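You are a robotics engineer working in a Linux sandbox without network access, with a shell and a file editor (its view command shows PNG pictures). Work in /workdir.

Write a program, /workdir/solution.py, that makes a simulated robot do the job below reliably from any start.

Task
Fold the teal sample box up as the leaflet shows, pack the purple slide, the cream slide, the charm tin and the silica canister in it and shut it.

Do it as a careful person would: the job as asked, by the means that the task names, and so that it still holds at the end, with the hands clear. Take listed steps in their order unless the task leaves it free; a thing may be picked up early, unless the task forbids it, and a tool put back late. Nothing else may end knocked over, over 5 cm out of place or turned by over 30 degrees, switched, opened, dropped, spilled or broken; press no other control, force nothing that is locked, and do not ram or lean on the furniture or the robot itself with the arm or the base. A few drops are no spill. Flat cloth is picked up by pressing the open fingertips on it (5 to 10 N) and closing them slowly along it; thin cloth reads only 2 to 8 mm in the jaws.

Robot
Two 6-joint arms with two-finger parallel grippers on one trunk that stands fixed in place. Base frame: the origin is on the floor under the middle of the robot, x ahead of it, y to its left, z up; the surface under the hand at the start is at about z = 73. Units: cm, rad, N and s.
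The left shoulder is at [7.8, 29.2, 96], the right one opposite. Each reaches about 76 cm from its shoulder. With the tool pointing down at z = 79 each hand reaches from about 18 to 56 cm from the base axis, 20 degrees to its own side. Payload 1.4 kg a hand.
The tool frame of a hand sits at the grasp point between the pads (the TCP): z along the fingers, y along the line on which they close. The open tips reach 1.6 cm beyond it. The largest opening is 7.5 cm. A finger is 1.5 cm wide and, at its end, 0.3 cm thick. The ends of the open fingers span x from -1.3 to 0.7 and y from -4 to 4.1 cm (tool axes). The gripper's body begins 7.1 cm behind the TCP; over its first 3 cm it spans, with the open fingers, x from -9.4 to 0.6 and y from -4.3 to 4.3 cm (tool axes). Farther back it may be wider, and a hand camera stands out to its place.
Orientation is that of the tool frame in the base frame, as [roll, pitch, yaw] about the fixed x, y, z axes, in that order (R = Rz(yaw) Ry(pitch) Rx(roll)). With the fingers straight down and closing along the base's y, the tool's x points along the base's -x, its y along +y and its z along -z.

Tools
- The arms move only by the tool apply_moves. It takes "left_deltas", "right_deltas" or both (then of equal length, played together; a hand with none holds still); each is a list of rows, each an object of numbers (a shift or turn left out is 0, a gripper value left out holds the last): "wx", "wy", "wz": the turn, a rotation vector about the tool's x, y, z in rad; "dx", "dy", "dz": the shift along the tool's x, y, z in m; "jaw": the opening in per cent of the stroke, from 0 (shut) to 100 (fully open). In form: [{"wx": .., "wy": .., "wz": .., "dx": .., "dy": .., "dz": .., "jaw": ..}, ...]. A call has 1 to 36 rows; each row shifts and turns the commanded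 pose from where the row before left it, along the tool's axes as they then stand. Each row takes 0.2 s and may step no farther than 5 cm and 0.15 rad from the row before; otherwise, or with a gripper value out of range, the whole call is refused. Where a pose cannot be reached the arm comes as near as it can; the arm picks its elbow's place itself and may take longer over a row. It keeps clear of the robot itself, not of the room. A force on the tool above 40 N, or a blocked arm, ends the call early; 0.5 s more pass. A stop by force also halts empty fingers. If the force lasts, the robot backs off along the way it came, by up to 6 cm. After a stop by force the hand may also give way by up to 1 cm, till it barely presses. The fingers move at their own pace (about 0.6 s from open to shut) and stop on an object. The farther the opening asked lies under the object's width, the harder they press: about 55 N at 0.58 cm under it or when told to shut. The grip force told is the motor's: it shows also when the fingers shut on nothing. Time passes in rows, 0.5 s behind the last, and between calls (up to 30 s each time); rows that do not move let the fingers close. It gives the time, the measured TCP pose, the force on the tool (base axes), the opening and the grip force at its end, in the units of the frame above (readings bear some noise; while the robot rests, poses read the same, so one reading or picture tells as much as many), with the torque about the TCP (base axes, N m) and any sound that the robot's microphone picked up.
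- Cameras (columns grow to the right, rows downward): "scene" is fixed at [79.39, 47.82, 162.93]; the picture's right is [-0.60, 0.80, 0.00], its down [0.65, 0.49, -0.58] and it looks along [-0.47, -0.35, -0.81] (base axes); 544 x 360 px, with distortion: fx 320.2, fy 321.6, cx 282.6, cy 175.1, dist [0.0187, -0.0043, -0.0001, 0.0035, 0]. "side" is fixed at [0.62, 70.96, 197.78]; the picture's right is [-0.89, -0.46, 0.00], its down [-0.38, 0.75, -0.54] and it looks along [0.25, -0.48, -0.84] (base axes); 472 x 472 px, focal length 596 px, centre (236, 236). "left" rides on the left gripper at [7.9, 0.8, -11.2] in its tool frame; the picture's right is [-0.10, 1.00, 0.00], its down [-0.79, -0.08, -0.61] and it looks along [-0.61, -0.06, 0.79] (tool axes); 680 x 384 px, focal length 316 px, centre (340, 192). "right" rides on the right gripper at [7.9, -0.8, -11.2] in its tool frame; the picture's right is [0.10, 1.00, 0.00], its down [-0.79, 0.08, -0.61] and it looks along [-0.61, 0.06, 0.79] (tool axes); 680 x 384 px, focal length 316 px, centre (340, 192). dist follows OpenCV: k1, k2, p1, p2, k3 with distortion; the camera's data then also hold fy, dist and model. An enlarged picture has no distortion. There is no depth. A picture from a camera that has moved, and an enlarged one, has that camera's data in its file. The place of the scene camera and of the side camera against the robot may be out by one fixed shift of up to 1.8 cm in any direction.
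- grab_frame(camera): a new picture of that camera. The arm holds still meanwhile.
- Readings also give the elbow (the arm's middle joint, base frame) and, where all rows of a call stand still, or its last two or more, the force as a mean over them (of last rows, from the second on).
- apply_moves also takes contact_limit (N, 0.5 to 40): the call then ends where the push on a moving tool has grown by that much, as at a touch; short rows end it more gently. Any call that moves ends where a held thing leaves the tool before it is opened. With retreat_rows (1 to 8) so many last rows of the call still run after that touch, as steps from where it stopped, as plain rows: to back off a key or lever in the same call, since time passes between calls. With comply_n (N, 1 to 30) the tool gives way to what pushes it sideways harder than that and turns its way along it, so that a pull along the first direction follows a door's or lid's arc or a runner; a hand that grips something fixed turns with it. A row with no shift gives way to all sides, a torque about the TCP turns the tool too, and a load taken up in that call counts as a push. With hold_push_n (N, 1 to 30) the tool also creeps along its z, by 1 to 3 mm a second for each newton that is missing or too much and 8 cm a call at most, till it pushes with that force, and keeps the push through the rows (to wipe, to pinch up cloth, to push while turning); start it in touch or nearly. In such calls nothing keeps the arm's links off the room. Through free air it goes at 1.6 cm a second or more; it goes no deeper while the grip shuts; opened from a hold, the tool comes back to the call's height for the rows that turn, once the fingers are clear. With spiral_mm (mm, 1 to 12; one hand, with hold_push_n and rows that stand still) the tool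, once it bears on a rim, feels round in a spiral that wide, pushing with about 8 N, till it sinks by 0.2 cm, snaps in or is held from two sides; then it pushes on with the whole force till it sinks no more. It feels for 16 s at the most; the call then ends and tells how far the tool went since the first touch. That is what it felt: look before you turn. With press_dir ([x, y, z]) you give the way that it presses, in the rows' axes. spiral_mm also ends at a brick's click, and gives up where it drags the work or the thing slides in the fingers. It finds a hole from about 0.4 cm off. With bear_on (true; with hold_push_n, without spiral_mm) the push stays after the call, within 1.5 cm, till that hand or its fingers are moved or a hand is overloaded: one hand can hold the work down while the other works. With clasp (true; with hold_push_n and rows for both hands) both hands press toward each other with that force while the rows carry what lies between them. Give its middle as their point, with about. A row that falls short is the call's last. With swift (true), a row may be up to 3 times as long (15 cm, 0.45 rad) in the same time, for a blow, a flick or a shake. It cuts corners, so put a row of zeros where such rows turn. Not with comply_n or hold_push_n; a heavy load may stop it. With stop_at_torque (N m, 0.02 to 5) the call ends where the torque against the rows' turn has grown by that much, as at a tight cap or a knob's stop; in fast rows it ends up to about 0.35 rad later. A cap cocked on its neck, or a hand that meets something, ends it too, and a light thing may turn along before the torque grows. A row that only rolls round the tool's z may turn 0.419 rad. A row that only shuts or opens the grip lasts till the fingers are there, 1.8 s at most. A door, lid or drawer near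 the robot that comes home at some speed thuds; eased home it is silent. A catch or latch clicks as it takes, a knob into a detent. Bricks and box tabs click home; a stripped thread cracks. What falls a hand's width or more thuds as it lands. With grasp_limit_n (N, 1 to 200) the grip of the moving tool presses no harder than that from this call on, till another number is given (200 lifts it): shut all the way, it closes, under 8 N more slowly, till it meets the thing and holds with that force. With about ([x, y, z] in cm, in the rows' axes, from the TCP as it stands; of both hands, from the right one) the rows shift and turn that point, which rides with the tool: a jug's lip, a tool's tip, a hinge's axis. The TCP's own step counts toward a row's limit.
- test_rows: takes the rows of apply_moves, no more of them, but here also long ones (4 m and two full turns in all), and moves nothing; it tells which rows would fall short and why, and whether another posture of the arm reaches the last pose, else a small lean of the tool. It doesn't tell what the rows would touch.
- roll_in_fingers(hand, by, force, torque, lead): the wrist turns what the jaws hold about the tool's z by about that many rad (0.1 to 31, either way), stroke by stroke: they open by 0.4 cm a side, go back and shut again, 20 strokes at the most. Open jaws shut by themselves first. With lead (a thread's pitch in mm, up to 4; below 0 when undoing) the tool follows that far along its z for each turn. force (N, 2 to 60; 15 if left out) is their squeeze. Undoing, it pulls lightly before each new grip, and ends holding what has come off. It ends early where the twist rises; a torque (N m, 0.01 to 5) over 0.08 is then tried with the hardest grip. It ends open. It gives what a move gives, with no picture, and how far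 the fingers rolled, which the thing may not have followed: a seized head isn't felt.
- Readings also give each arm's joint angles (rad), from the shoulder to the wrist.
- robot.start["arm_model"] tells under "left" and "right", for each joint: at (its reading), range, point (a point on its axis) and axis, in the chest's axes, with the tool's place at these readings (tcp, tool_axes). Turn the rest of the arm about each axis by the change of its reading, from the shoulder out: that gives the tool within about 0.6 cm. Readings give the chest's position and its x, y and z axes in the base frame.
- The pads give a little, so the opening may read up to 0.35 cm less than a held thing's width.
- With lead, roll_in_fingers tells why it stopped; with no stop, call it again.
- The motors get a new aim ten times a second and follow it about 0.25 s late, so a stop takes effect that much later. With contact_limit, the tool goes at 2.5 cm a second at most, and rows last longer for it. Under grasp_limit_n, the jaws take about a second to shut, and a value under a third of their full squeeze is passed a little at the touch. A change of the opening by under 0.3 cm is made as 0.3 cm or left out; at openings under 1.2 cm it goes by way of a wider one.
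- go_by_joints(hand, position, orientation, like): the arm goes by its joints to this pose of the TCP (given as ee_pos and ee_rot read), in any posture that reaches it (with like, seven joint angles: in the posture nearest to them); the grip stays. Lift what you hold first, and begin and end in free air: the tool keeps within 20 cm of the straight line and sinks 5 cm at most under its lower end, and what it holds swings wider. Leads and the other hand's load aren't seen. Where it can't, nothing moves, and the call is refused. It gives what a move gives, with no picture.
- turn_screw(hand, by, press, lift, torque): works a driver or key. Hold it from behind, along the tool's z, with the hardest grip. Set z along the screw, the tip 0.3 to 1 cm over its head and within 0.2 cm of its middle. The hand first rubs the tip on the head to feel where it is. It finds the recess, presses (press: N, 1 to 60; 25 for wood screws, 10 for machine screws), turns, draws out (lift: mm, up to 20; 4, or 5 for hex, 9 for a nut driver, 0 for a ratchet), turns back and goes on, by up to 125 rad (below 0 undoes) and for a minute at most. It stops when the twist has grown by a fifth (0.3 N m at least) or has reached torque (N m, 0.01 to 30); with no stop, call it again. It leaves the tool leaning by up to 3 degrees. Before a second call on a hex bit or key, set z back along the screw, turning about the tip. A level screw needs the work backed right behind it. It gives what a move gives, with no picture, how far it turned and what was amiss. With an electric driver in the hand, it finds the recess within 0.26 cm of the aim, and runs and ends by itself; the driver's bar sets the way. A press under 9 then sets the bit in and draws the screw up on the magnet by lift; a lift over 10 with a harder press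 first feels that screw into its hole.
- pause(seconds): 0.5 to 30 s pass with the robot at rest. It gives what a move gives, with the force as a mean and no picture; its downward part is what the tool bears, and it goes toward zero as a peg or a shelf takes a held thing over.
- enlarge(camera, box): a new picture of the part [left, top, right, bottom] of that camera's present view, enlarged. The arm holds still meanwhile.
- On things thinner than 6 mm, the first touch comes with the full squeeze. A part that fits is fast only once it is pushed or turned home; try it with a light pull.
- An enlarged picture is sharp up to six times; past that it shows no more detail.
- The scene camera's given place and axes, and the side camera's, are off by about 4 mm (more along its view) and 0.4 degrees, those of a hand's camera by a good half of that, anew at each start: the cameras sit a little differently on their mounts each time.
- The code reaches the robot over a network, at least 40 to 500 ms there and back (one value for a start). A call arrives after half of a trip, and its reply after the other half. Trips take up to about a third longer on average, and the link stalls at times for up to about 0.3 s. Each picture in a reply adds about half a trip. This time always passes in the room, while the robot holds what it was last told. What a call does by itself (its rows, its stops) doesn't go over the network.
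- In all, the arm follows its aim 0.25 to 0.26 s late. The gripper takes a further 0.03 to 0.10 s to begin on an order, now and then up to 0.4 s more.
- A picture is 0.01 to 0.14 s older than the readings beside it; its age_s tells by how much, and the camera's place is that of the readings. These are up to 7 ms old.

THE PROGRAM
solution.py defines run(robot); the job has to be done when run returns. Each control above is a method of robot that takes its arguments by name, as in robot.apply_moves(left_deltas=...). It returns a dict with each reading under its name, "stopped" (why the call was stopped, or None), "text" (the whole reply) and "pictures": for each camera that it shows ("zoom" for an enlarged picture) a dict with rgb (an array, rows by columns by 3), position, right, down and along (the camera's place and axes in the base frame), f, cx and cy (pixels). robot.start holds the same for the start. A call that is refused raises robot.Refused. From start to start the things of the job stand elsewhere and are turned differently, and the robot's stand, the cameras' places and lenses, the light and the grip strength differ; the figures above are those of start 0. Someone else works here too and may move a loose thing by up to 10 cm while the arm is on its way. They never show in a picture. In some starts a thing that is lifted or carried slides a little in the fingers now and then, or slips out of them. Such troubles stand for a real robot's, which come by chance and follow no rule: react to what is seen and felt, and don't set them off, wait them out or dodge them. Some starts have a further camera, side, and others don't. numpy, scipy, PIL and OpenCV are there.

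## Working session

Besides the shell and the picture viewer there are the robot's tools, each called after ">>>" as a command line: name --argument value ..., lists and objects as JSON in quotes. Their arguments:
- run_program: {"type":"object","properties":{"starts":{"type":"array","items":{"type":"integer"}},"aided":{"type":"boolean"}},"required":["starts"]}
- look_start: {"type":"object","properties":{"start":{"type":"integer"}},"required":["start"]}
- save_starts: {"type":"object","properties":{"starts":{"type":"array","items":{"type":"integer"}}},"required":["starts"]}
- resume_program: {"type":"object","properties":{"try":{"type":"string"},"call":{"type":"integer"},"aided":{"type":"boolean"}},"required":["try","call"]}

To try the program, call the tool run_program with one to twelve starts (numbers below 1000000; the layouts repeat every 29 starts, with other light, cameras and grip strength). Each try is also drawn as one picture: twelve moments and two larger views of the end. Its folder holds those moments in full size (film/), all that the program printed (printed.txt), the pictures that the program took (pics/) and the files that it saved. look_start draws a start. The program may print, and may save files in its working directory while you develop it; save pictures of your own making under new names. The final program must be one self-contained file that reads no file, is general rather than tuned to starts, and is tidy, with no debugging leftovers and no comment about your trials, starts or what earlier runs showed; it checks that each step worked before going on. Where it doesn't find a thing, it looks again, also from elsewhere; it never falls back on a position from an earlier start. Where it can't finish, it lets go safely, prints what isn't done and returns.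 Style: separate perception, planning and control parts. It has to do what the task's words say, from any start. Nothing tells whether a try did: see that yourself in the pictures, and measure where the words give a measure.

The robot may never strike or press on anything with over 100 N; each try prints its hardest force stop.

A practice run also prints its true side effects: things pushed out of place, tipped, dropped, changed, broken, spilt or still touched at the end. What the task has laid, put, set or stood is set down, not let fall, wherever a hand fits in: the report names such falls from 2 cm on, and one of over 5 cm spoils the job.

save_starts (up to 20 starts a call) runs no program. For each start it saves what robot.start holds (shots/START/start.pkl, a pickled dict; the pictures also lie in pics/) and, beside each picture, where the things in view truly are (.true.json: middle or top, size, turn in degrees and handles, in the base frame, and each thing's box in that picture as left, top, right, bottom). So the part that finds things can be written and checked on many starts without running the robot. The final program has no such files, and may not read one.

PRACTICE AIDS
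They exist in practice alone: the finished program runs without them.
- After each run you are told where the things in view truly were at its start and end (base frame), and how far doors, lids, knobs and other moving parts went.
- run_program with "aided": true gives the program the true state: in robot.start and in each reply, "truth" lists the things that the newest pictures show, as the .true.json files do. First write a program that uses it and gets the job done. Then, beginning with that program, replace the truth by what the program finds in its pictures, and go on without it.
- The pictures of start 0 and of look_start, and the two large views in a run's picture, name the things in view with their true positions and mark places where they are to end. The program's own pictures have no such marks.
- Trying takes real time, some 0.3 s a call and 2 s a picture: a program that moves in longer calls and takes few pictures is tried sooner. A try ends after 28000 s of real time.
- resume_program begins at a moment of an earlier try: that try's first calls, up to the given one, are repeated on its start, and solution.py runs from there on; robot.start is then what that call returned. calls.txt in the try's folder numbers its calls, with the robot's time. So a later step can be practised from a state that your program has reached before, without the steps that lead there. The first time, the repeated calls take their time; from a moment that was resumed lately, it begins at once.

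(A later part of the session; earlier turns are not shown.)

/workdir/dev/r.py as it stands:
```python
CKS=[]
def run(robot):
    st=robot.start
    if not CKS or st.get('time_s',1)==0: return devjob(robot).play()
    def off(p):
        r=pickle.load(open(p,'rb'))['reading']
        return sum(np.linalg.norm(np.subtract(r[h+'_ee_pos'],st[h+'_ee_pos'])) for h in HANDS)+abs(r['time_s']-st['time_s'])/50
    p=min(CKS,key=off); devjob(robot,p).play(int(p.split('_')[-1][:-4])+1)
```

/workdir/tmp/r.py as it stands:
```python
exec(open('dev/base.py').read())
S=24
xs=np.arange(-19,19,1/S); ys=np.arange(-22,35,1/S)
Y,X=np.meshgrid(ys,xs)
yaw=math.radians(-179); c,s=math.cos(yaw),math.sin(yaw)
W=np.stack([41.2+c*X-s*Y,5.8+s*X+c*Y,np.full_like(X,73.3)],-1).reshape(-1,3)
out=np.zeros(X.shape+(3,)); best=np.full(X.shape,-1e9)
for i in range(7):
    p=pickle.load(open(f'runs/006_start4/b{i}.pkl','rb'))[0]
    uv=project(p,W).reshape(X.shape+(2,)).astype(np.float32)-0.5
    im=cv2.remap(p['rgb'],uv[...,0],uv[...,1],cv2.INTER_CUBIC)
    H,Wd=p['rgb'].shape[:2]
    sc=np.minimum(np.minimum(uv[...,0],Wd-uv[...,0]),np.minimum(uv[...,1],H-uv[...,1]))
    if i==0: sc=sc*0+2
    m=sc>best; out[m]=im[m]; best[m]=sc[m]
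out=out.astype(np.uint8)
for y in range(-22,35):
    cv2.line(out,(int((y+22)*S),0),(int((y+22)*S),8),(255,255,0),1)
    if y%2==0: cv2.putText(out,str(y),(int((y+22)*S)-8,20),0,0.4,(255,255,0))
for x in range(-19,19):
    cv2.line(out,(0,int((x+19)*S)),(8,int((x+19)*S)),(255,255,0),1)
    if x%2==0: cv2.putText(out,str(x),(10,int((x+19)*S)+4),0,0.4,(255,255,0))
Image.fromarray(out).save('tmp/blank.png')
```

```bash
cd /workdir; ls; cat dev/go.sh; cat mk.sh; cat tmp/seg.sh; wc -l src/*.py dev/dbg.py
```

```text
__pycache__
dev
mk.sh
pics
runs
shots
solution.py
src
start0
tmp
#!/bin/bash
# go.sh [RUN_START:STEP | RUN_START:cCALL ...]: dev build that runs from the start, or resumes from whichever of these checkpoints matches
cd /workdir; l=""
for a in "$@"; do r=${a%%_*}; s=${a#*_}; d=/workdir/runs/$(printf %03d $r)_start${s%%:*}; k=${a##*:}; f=$(ls $d/ck_$k.pkl $d/ck_${k}_*.pkl 2>/dev/null | head -1); l="$l'$f',"; echo $f $(grep " CK $k\$" $d/log.txt); done
sed "s#^CKS=.*#CKS=[$l]#" dev/full.py > dev/r.py; ./mk.sh dev/r.py
#!/bin/bash
cd /workdir; cat src/[a-z]_*.py ${1:+dev/dbg.py} "$@" > solution.py; python3 -m py_compile solution.py
#!/bin/bash
# seg.sh RUN_startN FROM TO : compact log
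awk -v a=$2 -v b=$3 '/^[0-9]+ /{c=$1} c>=a && c<=b' /workdir/runs/$1/log.txt | awk '/^[0-9]+ apply/{l=$0; getline n; print l " ||" n; next} /##|LOOK/{print}' | sed -E "s/apply_moves \[[^]]*\]//; s/None//; s/\?//g; s/\[\] //; s/  +/ /g; s/## //; s/ ?\((the readings|hand on).*one//; s/front=90 top=8.*be-=[0-9]*//; s/: the force on the tool passed its limit at//; ${4:-}" | cut -c1-${W:-190}
   425 src/a_geometry.py
   649 src/b_perception.py
   860 src/c_planning.py
   150 src/d_control.py
   328 src/e_worker.py
   240 src/f_task.py
   189 dev/dbg.py
  2841 total
```

```bash
cd /workdir; ls runs/131_start430; tmp/seg.sh 131_start430 29 46 | cut -c1-260
```

```text
calls.txt
film
film.png
log.txt
pics
printed.txt
solution.py
v032_left.jpg
v032_left.vw
v035_left.jpg
v035_left.vw
v038_left.jpg
v038_left.vw
v043_left.jpg
v043_left.vw
v046_left.jpg
v046_left.vw
v056_left.jpg
v056_left.vw
31 [49.6 -11.7 162.0] || l gap 0.3 1d F[0.3 0.4 1.1] w7.5 | r gap 0.2 1d F[-0.9 0.6 -0.4] w7.5
32 LOOK left -1.00 n0 err[0.1 0.4 0.8] 
32 SIGHT cream slide [74.1 25.9 167.7] [74.6 25.9 75.2 168.0 0.0]
34 [49.6 -11.7 162.0] || l gap 0.2 0d F[-2.3 0.7 1.5] w7.5 | r gap 0.2 1d F[-0.6 0.4 0.1] w7.5
35 LOOK left -1.00 n0 err[0.1 0.4 0.8] 
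35 SIGHT cream slide [74.1 25.8 167.9] [74.6 25.9 75.2 168.0 0.0]
35 CARRY cream slide [74.1 25.8 167.9] False 55
36 DRAW left m=-3.32 p=[74.0 29.9 76.9] z=[0.82 -0.00 -0.57] x=[-0.57 0.00 -0.82]
37 [49.6 -11.7 162.0] || l gap 0.3 0d F[0.9 -0.2 1.0] w7.5 | r gap 0.1 0d F[-0.6 0.6 0.3] w7.5
38 LOOK left -1.00 n0 err[0.1 0.4 0.8] 
39 [49.6 -11.7 162.0] || l gap 5.0 8d F[7.5 -1.1 -0.2] w0.0 | r gap 0.1 0d F[-1.1 1.1 0.5] w7.5
40 [49.6 -11.7 162.0] || l gap 0.6 1d F[-1.0 0.4 -2.9] w0.0 | r gap 0.1 0d F[0.1 0.0 0.2] w7.5
42 [49.6 -11.7 162.0] || l gap 0.3 1d F[-4.1 -0.8 0.2] w7.5 | r gap 0.1 0d F[-0.3 0.2 0.1] w7.5
43 LOOK left -1.00 n0 err[0.1 0.4 0.8] 
43 SIGHT cream slide [74.4 26.5 177.5] [74.4 26.1 75.2 176.0 0.0]
43 CARRY cream slide [74.4 26.5 177.5] False 55
45 [49.6 -11.7 162.0] || l gap 0.6 1d F[0.1 0.1 1.0] w7.2 | r gap 0.1 0d F[0.1 0.7 0.3] w7.5
46 LOOK left -1.00 n0 err[0.1 0.4 0.8] 
46 SIGHT cream slide [74.4 26.1 75.2 176.0 0.0]
46 GRASP left m=-3.58 p=[71.9 25.3 76.3] z=[0.73 -0.03 -0.68] x=[-0.68 0.03 -0.73]
```

```bash
cd /workdir; cat src/c_planning.py
```

```text
# ======================================================================================================
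# Planning: strokes of a hand, and how well they fit
# ======================================================================================================

MOST_LAG = np.array([0.16, 0.16, 0.16, 0.19, 0.18, 0.18])  # rad; a joint that lags much more counts as blocked
FULL_GRIP = 200


@dataclass
class Aim:
    """A waypoint: the tool's true pose, and the force that it is to exert there with its point `at`."""
    pose: np.ndarray
    opening: float
    box: Box = None  # the shape of the box by then
    push: np.ndarray = (0, 0, 0)
    at: np.ndarray = (0, 0, FINGER_TIP)
    pace: float = 1.0  # cm a row on the way there
    wait: int = 0  # still rows once there
    grip: float = FULL_GRIP
    feel: bool = False  # whether to check there if the push was right
    sink: float = 0.0  # cm that the command lies lower, so that the tool surely comes down on what is there


@dataclass
class Stroke:
    """The waypoints of one hand from free air to free air; its fingers may touch the named panels."""
    hand: str
    aims: list
    touches: tuple = ()
    merit: float = 0.0
    margin: float = 0.0  # room that it needs beyond the usual
    joints: np.ndarray = None

    @property
    def widest(self):
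        return max(aim.opening for aim in self.aims)

    def is_like(self, stroke):
        if (self.hand, self.touches, len(self.aims)) != (stroke.hand, stroke.touches, len(stroke.aims)):
            return False
        distance, angle = gap(*(inverse(aim.box.place) @ aim.pose for aim in (self.aims[2], stroke.aims[2])))
        return distance < 10 and angle < 0.12


def displaced(stroke, motion):
    """The same stroke on something that has moved."""
    return replace(stroke, aims=[replace(aim, pose=motion @ aim.pose, push=motion[:3, :3] @ aim.push) for aim in stroke.aims])


def commanded_joints(belief, hand, aims):
    """The joint commands that bring the soft, miscalibrated arm to the aims, their least margin,
    and by what factor the hardest push is more than the arm can give."""
    arm = belief.arms[hand]
    joints, margin = arm.solve(np.array([shifted(aim.pose, -aim.sink * EZ) for aim in aims]))
    torques = arm.torques(joints, [aim.at for aim in aims], [aim.push for aim in aims])
    strain = np.maximum(1, (abs(torques) * MOTOR_GIVE / MOST_LAG).max(1, keepdims=True))
    torques /= strain
    joints = joints - belief.joint_errors(hand, joints - belief[hand, "offset"]) + torques * (MOTOR_GIVE + LINK_GIVE)
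    if margin.min() < 0 or abs(np.diff(joints, axis=0)).max(initial=0) > 1.6:
        return joints, -1, strain.max()
    return joints, arm.solve(arm.tool(joints))[1].min(), strain.max()


def finger_span(back):
    """The tool's x at the two edges of a finger, so far back from its end."""
    return np.maximum(-0.55 - 1.2 * back, -9.4), 0.55


def finger_distance(points, opening):
    """Lower bound of the distance from points in the tool's frame to the wedge-shaped fingers."""
    x, y, back = points[:, 0], abs(points[:, 1]) - opening / 2, FINGER_TIP - points[:, 2]
    low, high = finger_span(back)
    return np.max([-y, (y - 0.3 - 0.32 * back) * 0.95, x - high, (low - x) * 0.64, -back, back - 9], 0)


def body_distance(points):
    def to_block(centre, half):
        return np.linalg.norm(np.maximum(abs(points - centre) - half, 0), axis=1)

    return np.minimum(to_block((-4.4, 0, -13.1), (5, 4.5, 6)), to_block((5, 0, -13), (5.5, 2.4, 2.6)))


BODY_CORNERS = np.array([*itertools.product((0.6, -9.4), (-4.5, 4.5), (-6, -19)),
                         *((x, y, z) for x, z in ((9.7, -9.9), (11, -11.8), (10.5, -15.6)) for y in (-2.4, 2.4))])


def hand_points(aim):
    """Points on the surface of the hand at an aim."""
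    fingers = [(x, side * (aim.opening / 2 + y), FINGER_TIP - back) for side in (1, -1) for back in np.arange(9)
               for x in np.linspace(*finger_span(back), 2 + back // 2) for y in (0, 0.3 + 0.32 * back)]
    body = itertools.product(np.linspace(0.6, -9.4, 4), np.linspace(-4.5, 4.5, 4), np.linspace(-7.1, -19, 5))
    camera = itertools.product((3, 6, 8.5, 10.5), (-2.4, 0, 2.4), (-10.4, -13, -15.6))
    return moved(aim.pose, [*fingers, *body, *camera])


def hand_room(stroke, points):
    """Least room between a hand along its stroke and some points."""
    local = [(moved(inverse(aim.pose), points), aim.opening) for aim in stroke.aims]
    return min(min(finger_distance(p, opening).min(), body_distance(p).min()) for p, opening in local)


def clearance(stroke, obstacles):
    """Least room (cm) between the hand and all that it is not to touch."""
    room = 9.0
    for aim in stroke.aims:
        to_tool = inverse(aim.pose)
        others = moved(to_tool, np.vstack([aim.box.cloud(without=stroke.touches), obstacles]))
        everything = np.vstack([others, moved(to_tool, aim.box.cloud())])
        room = min(room, finger_distance(others, aim.opening).min() + 0.8, body_distance(everything).min() - 0.3,
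                   moved(aim.pose, BODY_CORNERS)[:, 2].min() - TABLE - 0.5, 9 * (moved(aim.pose, TIP)[2] - TABLE + 0.3))
    return room


LINK_RADII = np.repeat([6.4, 6.4, 3.5], 5)


def link_points(arm, joints):
    """Points along the forearm, the wrist and the hand."""
    _, points, axes = arm.chain(joints)
    ends = np.concatenate([points[:, 2:5], points[:, 4:5] + 14 * axes[:, 5:]], 1)
    shares = np.linspace(0, 1, 5)[:, None]
    return (ends[:, :3, None] + np.diff(ends, axis=1)[:, :, None] * shares).reshape(len(joints), -1, 3)


GUARD_BALLS = np.array([(9.5, 0, -12.5, 2.6), *((x, side * y, z, radius) for side in (1, -1) for x, y, z, radius in (
    (-1.3, 3.1, -2.2, 4.7), (0, 5.6, -5.7, 3), (-8.5, 5.6, -6.5, 3.1)))])


def trunk_room(arm, stroke):
    """Least room between an arm and the robot's platform or its own foot, as the robot's own guard reckons it."""
    def distance(points):
        return np.hypot(np.maximum(points[..., 0] - 14.3, 0), np.maximum(points[..., 2] - 85.4, 0))

    centres = GUARD_BALLS[:, :3] * (1, 0.55 + 0.45 * stroke.widest / FULL_OPENING, 1)
    balls = np.array([moved(T, centres) for T in arm.tool(stroke.joints)])
    nearest = np.minimum(distance(balls), np.linalg.norm((balls - arm.foot)[..., :2], axis=-1) - 4.6)
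    return min((nearest - GUARD_BALLS[:, 3]).min(), (distance(link_points(arm, stroke.joints)) - 0.75 * LINK_RADII).min())


def arm_room(belief, first, second):
    a, b = (link_points(belief.arms[stroke.hand], stroke.joints).reshape(-1, len(LINK_RADII), 1, 3)
            for stroke in (first, second))
    distances = np.linalg.norm(a[:, None] - b.swapaxes(1, 2), axis=-1)
    return (distances - LINK_RADII - LINK_RADII[:, None]).min()


def comfort(room, enough):
    """Zero where there is room enough, falling to -1 where there is none."""
    return -max(0.0, 1 - room / enough) ** 2


def ranked(belief, strokes, obstacles, keep=40):
    """The strokes that can be made, best first."""
    reachable = []
    for stroke in strokes:
        stroke.joints, margin, strain = commanded_joints(belief, stroke.hand, stroke.aims)
        if margin > 0.03 and (room := trunk_room(belief.arms[stroke.hand], stroke)) > 0.6:
            stroke.merit += comfort(margin, 0.2) + comfort(room, 2.5) - 4 * (strain - 1)
            reachable.append(stroke)
    clear = []
    for stroke in sorted(reachable, key=lambda stroke: -stroke.merit):
        room = clearance(stroke, obstacles) - stroke.margin
        if room > 0:
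            stroke.merit += comfort(room, 1.5)
            clear.append(stroke)
        if len(clear) == keep:
            break
    return sorted(clear, key=lambda stroke: -stroke.merit)


def best_pairs(belief, strokes, holding, obstacles):
    """Pairs of a stroke and a hold of the other hand that leaves room for it, best first."""
    strokes, pairs = ranked(belief, strokes, obstacles, 20), []
    for hand in {stroke.hand for stroke in strokes}:
        holds = ranked(belief, holding(other(hand)), obstacles, 150)
        for stroke in (stroke for stroke in strokes if stroke.hand == hand and holds):
            swept = np.vstack([aim.box.cloud(without=holds[0].touches) for aim in stroke.aims[::3]])
            for hold in holds:
                room = arm_room(belief, stroke, replace(hold, joints=hold.joints[-1:]))
                if room > -1:
                    lever = np.linalg.norm(hold.aims[-1].pose[:2, 3] - stroke.aims[2].pose[:2, 3])
                    pairs.append((stroke.merit + hold.merit + comfort(room, 7) - lever / 100, stroke, hold, swept))
    offered = []
    for _, stroke, hold, swept in sorted(pairs, key=lambda pair: -pair[0]):
        if (offered.count(id(stroke)) < 3 and clearance(replace(hold, aims=hold.aims[-1:]), swept) > 0.4
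                and hand_room(stroke, hand_points(hold.aims[-1])) > 2):
            offered.append(id(stroke))
            yield stroke, hold


def route(arm, start, goal, obstacles, enough):
    """Free-air poses from one pose to another: up, across with the joints turning evenly, and down."""
    def above(end, height):
        inward = unit((arm.foot - end[:3, 3]) * (1, 1, 0))
        rises = np.array([shifted(end, max(0, height - less - end[2, 3]) * EZ + pull * inward)
                          for less in (0, 3, 6) for pull in (0, 2, 4, 7)] + [end])
        return rises[np.argmax(np.append(arm.solve(rises[:-1])[1] > 0.03, True))]

    best = None
    for height in TABLE + np.array([12, 16, 21, 26, 32]):
        first, last = (arm.solve(above(end, height))[0] for end in (start, goal))
        poses = arm.tool(np.linspace(first, last, 2 + int(abs(last - first).max() / 0.2)))
        room = min(hand_room(Stroke("", [Aim(T, opening) for T in poses]), obstacles) for opening in (0, FULL_OPENING))
        if best is None or room > best[0] + 0.3:
            best = room, [*poses, goal]
        if room > enough:
            break
    return best[1]


SIGHT_LINES = np.array([toward(bearing) * cos(elevation) + EZ * sin(elevation) for elevation in (85, 72, 60, 48)
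                        for bearing in range(0, 360, 90 if elevation > 80 else 30)])


def telling(box, name, lines):
    """Merits of sight lines for making out how far a panel is folded: across its crease, and a little off its plane."""
    if name == "base":
        return lines[:, 2] / 2
    return lines[:, 2] / 2 - 6 * (abs(lines @ box.direction(EZ, name)) - 0.42) ** 2 - 2 * (lines[:, :2] @ box.crease(name)[1][:2]) ** 2


def viewing_strokes(belief, box, points, context, distances, liking):
    """Poses from which a hand's camera sees the points, and as much of their context, past its own fingers.

    `liking` gives the merits of directions from the points to the camera.
    """
    middle = points.mean(0)
    views = list(itertools.product(SIGHT_LINES, distances, range(0, 360, 30)))
    cameras = np.array([pose(middle + distance * line, tool_axes(-line, toward(roll + 1)) @ rotation(EX, -19))
                        for line, distance, roll in views])

    def shown(some):
        local = np.einsum("cpi,cij->cpj", some - cameras[:, None, :3, 3], cameras[:, :3, :3])
        u, v = np.moveaxis(local[..., :2] / np.maximum(local[..., 2:], 1), -1, 0)
        return ((abs(u) < 0.98) & (abs(v) < 0.56) & ((v < -0.17) | (abs(u) > 0.48 + 1.1 * v))).mean(1)

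    merits = 3 * shown(points) + shown(context) + liking(np.array([line for line, _, _ in views]))
    for hand in HANDS:
        tools = cameras @ inverse(belief.cameras[hand])
        joints, margin = belief.arms[hand].solve(tools)
        worth = np.where((margin > 0.1) & (tools[:, 2, 3] > TABLE + 7), merits - abs(joints[:, 4:]).sum(1) / 12, -np.inf)
        for i in np.argsort(-worth)[:40]:
            if np.isfinite(worth[i]):
                yield Stroke(hand, [Aim(tools[i], FULL_OPENING, box)], merit=worth[i], margin=2.5)


# ======================================================================================================
# Planning: the ways to fold
# ======================================================================================================

FOLDING_MOMENT = 0.55  # N cm for each cm of a crease's length


def panel_width(name):
    """How far the free edge lies from the crease, across the panel's middle."""
    panel = PANELS[name]
    reaches = (panel.outline - panel.hinge) @ np.array([-panel.axis[1], panel.axis[0]])
    return reaches[0 if name == "inner" else reaches.argmax()]


def lowest_corner(R):
    """The tool's x of that corner of a fingertip which hangs lowest."""
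    return 0.55 if R[2, 0] < 0 else -0.55


def leaning(up, out, axis, lean, flip):
    """Fingers down, closing across the crease, and leaning along it."""
    return rotation(out, lean) @ tool_axes(-up, flip * axis)


def lifting_strokes(box, name, places):
    """Raises a flat panel a little: one finger presses beside the crease, the other grips the free edge.

    Press and grip are eased as the hand leans over, to spare the wrist.
    """
    point, axis, out, up = box.fold_axes(name)
    span = panel_width(name) + 1.0
    wide, swings = span + 0.6, (44, 38) if name == "inner" else (33, 29)
    for hand, along, lean, flip, swing in itertools.product(HANDS, places, (-28, -15, 0, 15, 28), (1, -1), swings):
        R = leaning(up, out, axis, lean, flip)
        outer = np.sign(R[:, 1] @ out)
        foot = point + along * axis - 1.0 * out + CARD / 2 * up

        def aim(width, angle, opening, height=0.0, press=0, share=0.0, **more):
            tip = np.array([lowest_corner(R), -outer * width / 2, FINGER_TIP])
            return Aim(tool_pose(foot + height * up, rotation(axis, angle) @ R, tip), opening,
                       box.folded({name: max(angle, 0)}), -press * up, tip + outer * share * width * EY, **more)

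        aims = [aim(wide, 0, wide, height=4), aim(wide, -2, wide, height=0.3, pace=1.5), aim(wide, -2, wide, press=12, share=0.5),
                aim(wide, -2, wide, press=25, share=0.3, wait=1, pace=1.5), aim(span, -2, 0, press=25, share=0.3, wait=7, grip=12),
                aim(span, 5, 0, press=25, grip=12), aim(span, 12, 0, press=23, grip=12),
                aim(span, 20, 0, press=20, grip=9), aim(span, swing, 0, press=17, wait=3, grip=9),
                aim(wide - 0.5, swing, wide, press=6, wait=1, pace=2.5), aim(wide, swing - 4, wide, height=1, pace=2),
                aim(wide, 10, wide, height=1.5, pace=2.5), aim(wide, 5, wide, height=5, pace=2.5)]
        yield Stroke(hand, aims, touched_with(name), merit=(swing - swings[0]) / 20 - abs(lean) / 200)


def touched_with(name):
    return (*creases_under(name), "base", *children(name))


def children(name):
    return [child for child in CREASES if name in creases_under(child)[1:]]


def rest_angle(folded_to):
    """Where a crease springs back to from this angle."""
    return 0.56 * folded_to


def crease_moment(name, angle, rest):
    """What it takes (N cm) to bend a crease to this angle from where it rests."""
< truncated lines 315-608 >
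...itertools.product(HANDS, (-4, 0, 4), (-30, -15, 0, 15, 30), (1, -1)):
        upright = leaning(up, out, axis, lean, flip)

        def on_flap(angles, opening, lift=0.0, back=0.0, **more):
            shape = box.folded(dict(zip(("back", "lid", "flap"), angles)))
            R = rotation(axis, min(sum(angles), 90) - 90) @ upright
            return Aim(tool_pose(shape.point(along, 30.3 + back, CARD / 2, "flap"), R, TIP), opening, shape,
                       lift * shape.direction(EZ, "lid"), **more)

        taken, top, rest = first + (0, 0, 12), np.array([60, 4, 32]), np.array([25, 2, first[2]])
        aims = [on_flap(taken, 3.2, back=8), on_flap(taken, 3.2, back=3, pace=2), on_flap(taken, 3.2),
                on_flap(taken, 0, wait=6, grip=10)]
        aims += [on_flap(angles, 0, 1, grip=10, pace=1.5) for angles in np.linspace(taken, top, 7)[1:]]
        aims += [on_flap(angles, 0, grip=10, pace=1.5) for angles in np.linspace(top, rest, 4)[1:]]
        aims += [on_flap(rest, 3.2, wait=3), on_flap(rest, 3.2, back=4.5, pace=2)]
        pushes = lid_pushes(aims[-1].box, upright, along, 18)
        aims += pushes + [replace(aim, push=aim.push / 2, pace=2) for aim in pushes[-3:2:-1]]
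        aims += [replace(aims[-1], pose=shifted(aims[-1].pose, 4 * out), push=np.zeros(3))]
        yield Stroke(hand, aims + [raised(aims[-1], 8)], LID, merit=-abs(lean) / 100 - abs(along) / 30)


def shutting_strokes(box):
    """Pushes back wall and lid over from behind till the lid begins to come down."""
    point, axis, out, up = box.fold_axes("back")
    for hand, along, lean, flip in itertools.product(HANDS, (-4, 0, 4), (-30, -15, 0, 15, 30), (1, -1)):
        aims = lid_pushes(box, leaning(up, out, axis, lean, flip), along, 32, 45, 57)
        yield Stroke(hand, aims, LID, merit=-abs(lean) / 100 - abs(along) / 30)


def before_box(box):
    """Orientations that lean out over the front wall with the camera toward the lid, and their merits."""
    for tilt, bearing in itertools.product((30, 38), (-30, -15, 0, 15, 30)):
        inward = rotation(EZ, bearing) @ box.direction(EY)
        yield tool_axes(inward * sin(tilt) - EZ * cos(tilt), inward), -abs(bearing) / 100 - (tilt - 30) / 50


def rim_holding_strokes(box, hand, press=12):
    """Pins the box down by the outer edge of its front wall, with the end of the shut fingers."""
    for along, (R, merit) in itertools.product((-4, 0, 4), before_box(box)):
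        def aim(height, press=0, out=0, **more):
            at = TIP - 0.4 * EX
            return Aim(tool_pose(box.point(along, -HALF_WIDTH - out, RIM + height), R, at), 0, box, -press * EZ, at, **more)

        yield Stroke(hand, [aim(3, out=5), aim(1.2, pace=2), aim(0, press / 3, pace=0.6), aim(0, press, wait=1)],
                     (*FRONT, "base"), merit - abs(along) / 20)


def tucking_strokes(box, hand):
    """Straddles the lid's front corner: one finger bends the springy flap in, the other brings the lid down."""
    point, axis, out, up = box.fold_axes("front")
    lid, flap = box.angles["lid"], box.angles["flap"]
    for along, lean, flip in itertools.product((-3, 0, 3), (-30, -15, 0, 15, 30), (1, -1)):
        upright = leaning(up, out, axis, lean, flip)

        def aim(lid, angle, press, share=1.0, free=0.0, **more):
            """The front fingertip slides up the flap as the lid sinks, so that it stays above the rim."""
            shape = box.folded({"back": 89, "lid": lid, "flap": angle})
            lever = np.interp(lid, (62, 80, 84), (3.8, 2.1, 1.0))
            opening = max(lever + 2, 5) + free
            outer = shape.point(along, 27.87 + lever, -free, "flap")
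            x, y, z = moved(inverse(shape.frames["lid"]), outer)
            inner = shape.point(along, y - math.sqrt(opening ** 2 - z ** 2), 0, "lid")
            R = rotation(axis, -math.degrees(math.asin((inner - outer) @ up / opening))) @ upright
            at = np.array([lowest_corner(R), np.sign(R[:, 1] @ out) * opening / 2, FINGER_TIP])
            push = share * crease_moment("flap", angle, flap) / 3.8 * shape.direction(EZ, "flap") + press * shape.direction(EZ, "lid")
            return Aim(tool_pose(outer, R, at), opening, shape, push, at, pace=0.6, **more)

        ready, held = aim(lid, flap, 0), (max(lid, 52), flap + 6)
        aims = [raised(ready, 5), raised(ready, 1.2), aim(*held, 0.3, wait=1)]
        aims += [aim(*angles, 0.3) for angles in np.linspace(held, (59, 106), 6)[1:]]
        aims += [aim(64, 105, 1), aim(70, 103, 2), aim(76, 101, 2.5), aim(81, 99, 3, wait=1), aim(82, 96, 3, 0.5),
                 aim(84, 92, 3, 0, wait=2), aim(84, 90, 3, 0, 2, wait=2)]
        yield Stroke(hand, aims + [raised(aims[-1], 1.5, pace=0.5), raised(aims[-1], 7)], (*LID, *FRONT),
                     -abs(lean) / 100 - abs(along) / 20)


def backing_aims(box, pushing, tucking):
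    """For the hand that has pushed the lid: aims to go behind the back wall, and to back it against a tuck."""
    R, along = pushing.pose[:3, :3], moved(inverse(box.place), pushing.pose[:3, 3])[0]

    def behind(force, off=0.0, **more):
        aim = touching(box.folded({"back": 89}), "back", R, (along, HALF_WIDTH + 4.9), 80, off, **more)
        return replace(aim, push=force * box.direction(-EY))

    leaving = replace(on_lid(box, R, along, 90, 54, off=2), push=np.zeros(3))
    forces = [aim.push @ box.direction(EY) for aim in tucking]
    return ([leaving, raised(behind(0, 1.5), 3), behind(0, 1.5), behind(0.5, pace=0.6, wait=1)],
            [behind(max(force, 0), 0.5 * (aim.box.angles["lid"] > 82.5)) for force, aim in zip(forces, tucking)])


# ======================================================================================================
# Planning: where the box and the samples go, and how a sample is carried
# ======================================================================================================

SAMPLE_GRIP = 20


def stations(box, table):
    """Where the box can be worked on, from near to far.

    There it lies square to the robot with its lid to one side, well on the table and clear of what stands on it.
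    """
    yaw = 180 * round(place_of(box.place)[2] / 180)
    y = -7 * cos(yaw)
    edge = 41 - table.inset(np.array([41, y, TABLE]))
    places = np.array([(x, y, yaw) for x in np.arange(max(36, edge + 6), max(46.5, edge + 14.5))])
    standing = cKDTree(table.obstacles[:, :2])
    rooms = np.array([standing.query(box.at(place).cloud()[:, :2])[0].min() for place in places])
    return places[rooms >= min(1.5, rooms.max())]


def work_zone(box, places):
    """Gives how far a sample lies beyond what the blank sweeps on its way, and beyond what the hands need round it."""
    swept = np.vstack([box.at(place).cloud()[::4] for place in places_between(place_of(box.place), places.mean(0))])
    before = lifted(list(itertools.product((-3, 0, 3), (-22, -25, -28))), 0)
    worked = np.vstack([np.vstack([box.at(place).cloud()[::4], moved(flat_pose(*place), before)]) for place in places[::3]])
    return lambda sample: min(sample.room(swept) - 1.5, sample.room(worked) - 4.5)


def resting_places(belief, sample, table, others, room):
    """Free places on the table at which a sample is easy to take up again, and their merits."""
    spots = table.free[(table.free[:, :2] % 3 == 0).all(1) & (table.free[:, 0] > 26)]
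    reach = np.linalg.norm(spots[:, :2] - belief.arms[HANDS[int(sample.place[1] < 0)]].foot[:2], axis=1)
    travel = np.linalg.norm(spots[:, :2] - sample.place[:2], axis=1)
    places = []
    near = (reach < 58) & (travel > 3.5)
    for spot, merit in zip(spots[near], (-np.maximum(reach - 45, 0) / 12 - travel / 60)[near]):
        for yaw in range(0, 360, 30 if sample.is_slide else 360):
            there = sample.at((*spot[:2], yaw))
            apart = min(there.room(others) - 2.5, table.inset(there.spine()).min() - sample.radius - 2.5)
            if apart > 0:
                places.append((merit + comfort(apart, 3) / 2 + 2 * comfort(room(there), 2), there.place))
    return sorted(places, key=lambda item: -item[0])[:60]


def slot(box, sample, dx=0.0, dy=0.0, yaw=90):
    """The sample at its own place in the box, or so far from it."""
    spot = box.point(-np.sign(box.direction(EX)[0]) * (sample.slot[0] + dx), sample.slot[1] + dy)
    return sample.at((*spot[:2], place_of(box.place)[2] + yaw))


def slot_places(box, sample, others):
    """Free places in the box, as near to the sample's own as can be, and their merits."""
    options = ((0, 0.4), np.arange(-1, 1.1, 0.5), (90, 270)) if sample.is_slide else (range(-16, 2), range(-8, 9), (0,))
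    places = []
    for dx, dy, yaw in itertools.product(*options):
        there = slot(box, sample, dx, dy, yaw)
        if is_packed(box, there, 0.5) and (room := there.room(others) + 0.7 * sample.is_slide) > 0.4:
            places.append((3 * comfort(room, 1.3) - 0.7 * math.hypot(dx, dy), there.place))
    return sorted(places, key=lambda item: -item[0])[:16 if sample.is_slide else 8]


def lies_in(box, sample):
    return (abs(moved(inverse(box.place), sample.spine()[2])[:2]) < (HALF_LENGTH, HALF_WIDTH)).all()


def is_packed(box, sample, spare=0.0):
    """Whether a sample lies in the box, clear by so much of where wings and flap come down."""
    x, y, _ = moved(inverse(box.place), sample.spine()).T
    return min(10.1 - abs(x).max(), y.min() + 5.8, 7.6 - y.max()) > sample.radius + spare


def leaves_room(box, sample):
    """Whether a slide keeps to its own part of the box."""
    spine, own = (moved(inverse(box.place), lying.spine()) for lying in (sample, slot(box, sample)))
    return not sample.is_slide or abs(spine - own)[2, 0] < 1.3 and abs(spine - own)[:, 1].max() < 1.6


def holds(sample, exact):
    """Where to take a sample: the lowest point of the fingertips, the line that they close on, and a merit.

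    A slide that is taken askew may turn in the fingers, so that will not do where it has to be set down exactly.
    """
    if not sample.is_slide:
        return [((0, 0, height), bearing, -height / 2) for bearing in range(0, 180, 15) for height in (0.1, 0.9, 1.6)
                if height < sample.parts[0][:, 2].max() - 1]
    askew = [((0, y, 0.1), bearing, -1.8 - abs(bearing) / 30) for y in (-4.4, 4.0) for bearing in (-32, -16, 16, 32)]
    square = [((0, y, 0.1), 0, merit) for y, merit in ((-1.2, 0), (1.4, -0.1), (-2.8, -0.8), (-4.4, -1.8), (4.0, -1.8))]
    return square + ([] if exact else askew + [((x, 1.3, 1.8), 90, -2.3) for x in (1.5, -1.5)])


def grasping_strokes(box, table, sample, exact, most_tilt):
    """A fingertip that hangs beyond the table's edge is kept higher, or it would catch on that edge."""
    frame = flat_pose(*sample.place)
    opening = sample.width + 1.5 if lies_in(box, sample) else FULL_OPENING - 0.3
    tilts = [0, *(way * tilt for tilt in (10, 20, 30, 36, 42, 47, 51, 55) if tilt <= most_tilt for way in (1, -1))]
    for hand, (spot, bearing, merit), tilt, flip in itertools.product(HANDS, holds(sample, exact), tilts, (1, -1)):
        closing = frame[:3, :3] @ toward(bearing)
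        R = rotation(closing, tilt) @ tool_axes(-EZ, flip * np.cross(closing, EZ))
        pad, corner = np.array([-0.45, 0, FINGER_TIP - 0.8]), np.array([lowest_corner(R), 0, FINGER_TIP])
        T = tool_pose(moved(frame, spot) + EZ * (R @ (pad - corner))[2], R, pad)
        overhangs = table.inset(moved(T, [corner + side * opening / 2 * EY for side in (1, -1)])).min() < 1
        down = Aim(T, opening, box, pace=0.35, wait=1, sink=(-0.2 if overhangs else 0.5) * (spot[2] < 0.5))
        shut = replace(down, opening=0, grip=SAMPLE_GRIP, wait=8)
        aims = [raised(down, 7), raised(down, 1.5, pace=1.5), down, shut, raised(shut, 1.5, pace=0.5), raised(shut, 5, pace=1.5)]
        yield Stroke(hand, aims, ("base",), merit - abs(tilt) / 40 - overhangs)


HEEL = np.array([0, -4.2, 1.5])


def trailed(slide, way, length):
    """A slide after each cm that its heel is drawn; the rest of it swings into line behind."""
    frame, course = flat_pose(*slide.place), []
    heel, tail = moved(frame, [HEEL, HEEL + 7.8 * EY])
    for _ in range(length):
        heel = heel + way
        along = unit(tail - heel)
        tail = heel + 7.8 * along
        course.append(slide.at((*(heel - HEEL[1] * along)[:2], heading(along) - 90)))
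    return course


def drawing_strokes(belief, box, sample, others):
    """Draws a slide that lies too far out for a good hold nearer, with a fingertip on its heel."""
    heel = moved(flat_pose(*sample.place), HEEL)
    for hand, aside, length in itertools.product(HANDS if sample.is_slide else (), (-30, -15, 0, 15, 30), (14, 10, 6)):
        inward = (belief.arms[hand].foot - heel) * (1, 1, 0)
        way = rotation(EZ, aside) @ unit(inward)
        room = min(there.room(others) for there in trailed(sample, way, length)[2:])
        for tilt in (20, 30, 40, 48, 55) if room > 0.5 and np.linalg.norm(inward) > 48 else ():
            R = tool_axes(-EZ * cos(tilt) - unit(inward) * sin(tilt), inward)
            tip = TIP + EX * lowest_corner(R)

            def aim(drawn, height=0.0, push=np.zeros(3), **more):
                return Aim(tool_pose(heel + drawn * way + height * EZ, R, tip), 0, box, push, tip, **more)

            aims = [replace(aim(0, 7), opening=FULL_OPENING), aim(0, 4, wait=3), aim(0, 1, pace=1.5), aim(0, 0, -4 * EZ, pace=0.5, wait=2)]
            aims += [aim(drawn, 0, 2 * way - 4 * EZ, pace=0.7) for drawn in np.linspace(0, length, 4)[1:]]
            aims += [aim(length, 0, -2 * EZ, wait=2), aim(length, 1.5, pace=0.5), aim(length, 7, pace=2)]
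            yield Stroke(hand, aims, (), comfort(room, 3) - 1.9 - (14 - length) / 20 - abs(aside) / 100 - tilt / 100)


def setting_strokes(box, sample, grasp, places):
    """Sets down what a grasp holds, as it stood, and lets go; the fingers open further as they rise between the walls."""
    held = grasp.aims[2]
    for (merit, place), turn in itertools.product(places, range(0, 360, 360 if sample.is_slide else 15)):
        T = flat_pose(*place + (0, 0, turn)) @ inverse(flat_pose(*sample.place)) @ held.pose
        down = Aim(T, 0, box, pace=0.4, wait=2, grip=SAMPLE_GRIP, sink=0.4)
        free = replace(down, opening=sample.width + 1.1, sink=held.sink / 2, wait=4)
        aims = [raised(down, 9), raised(down, 1.2, pace=1.2), down, free]
        aims += [raised(free, rise, opening=sample.width + spare, pace=pace)
                 for rise, spare, pace in ((0.9, 1.8, 0.3), (3, 2.3, 0.6), (9, 2.3, 1.5))]
        yield Stroke(grasp.hand, aims, ("base",), merit)


def best_carriages(belief, box, sample, grasps, places, obstacles):
    """Pairs of a grasp and a setting down, best first."""
    pairs = []
    for grasp in ranked(belief, grasps, obstacles, 24):
        settings = setting_strokes(box, sample, grasp, places)
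        pairs += [(grasp, setting) for setting in ranked(belief, settings, obstacles, 6)[:2]]
    return sorted(pairs, key=lambda pair: -pair[0].merit - pair[1].merit)
```

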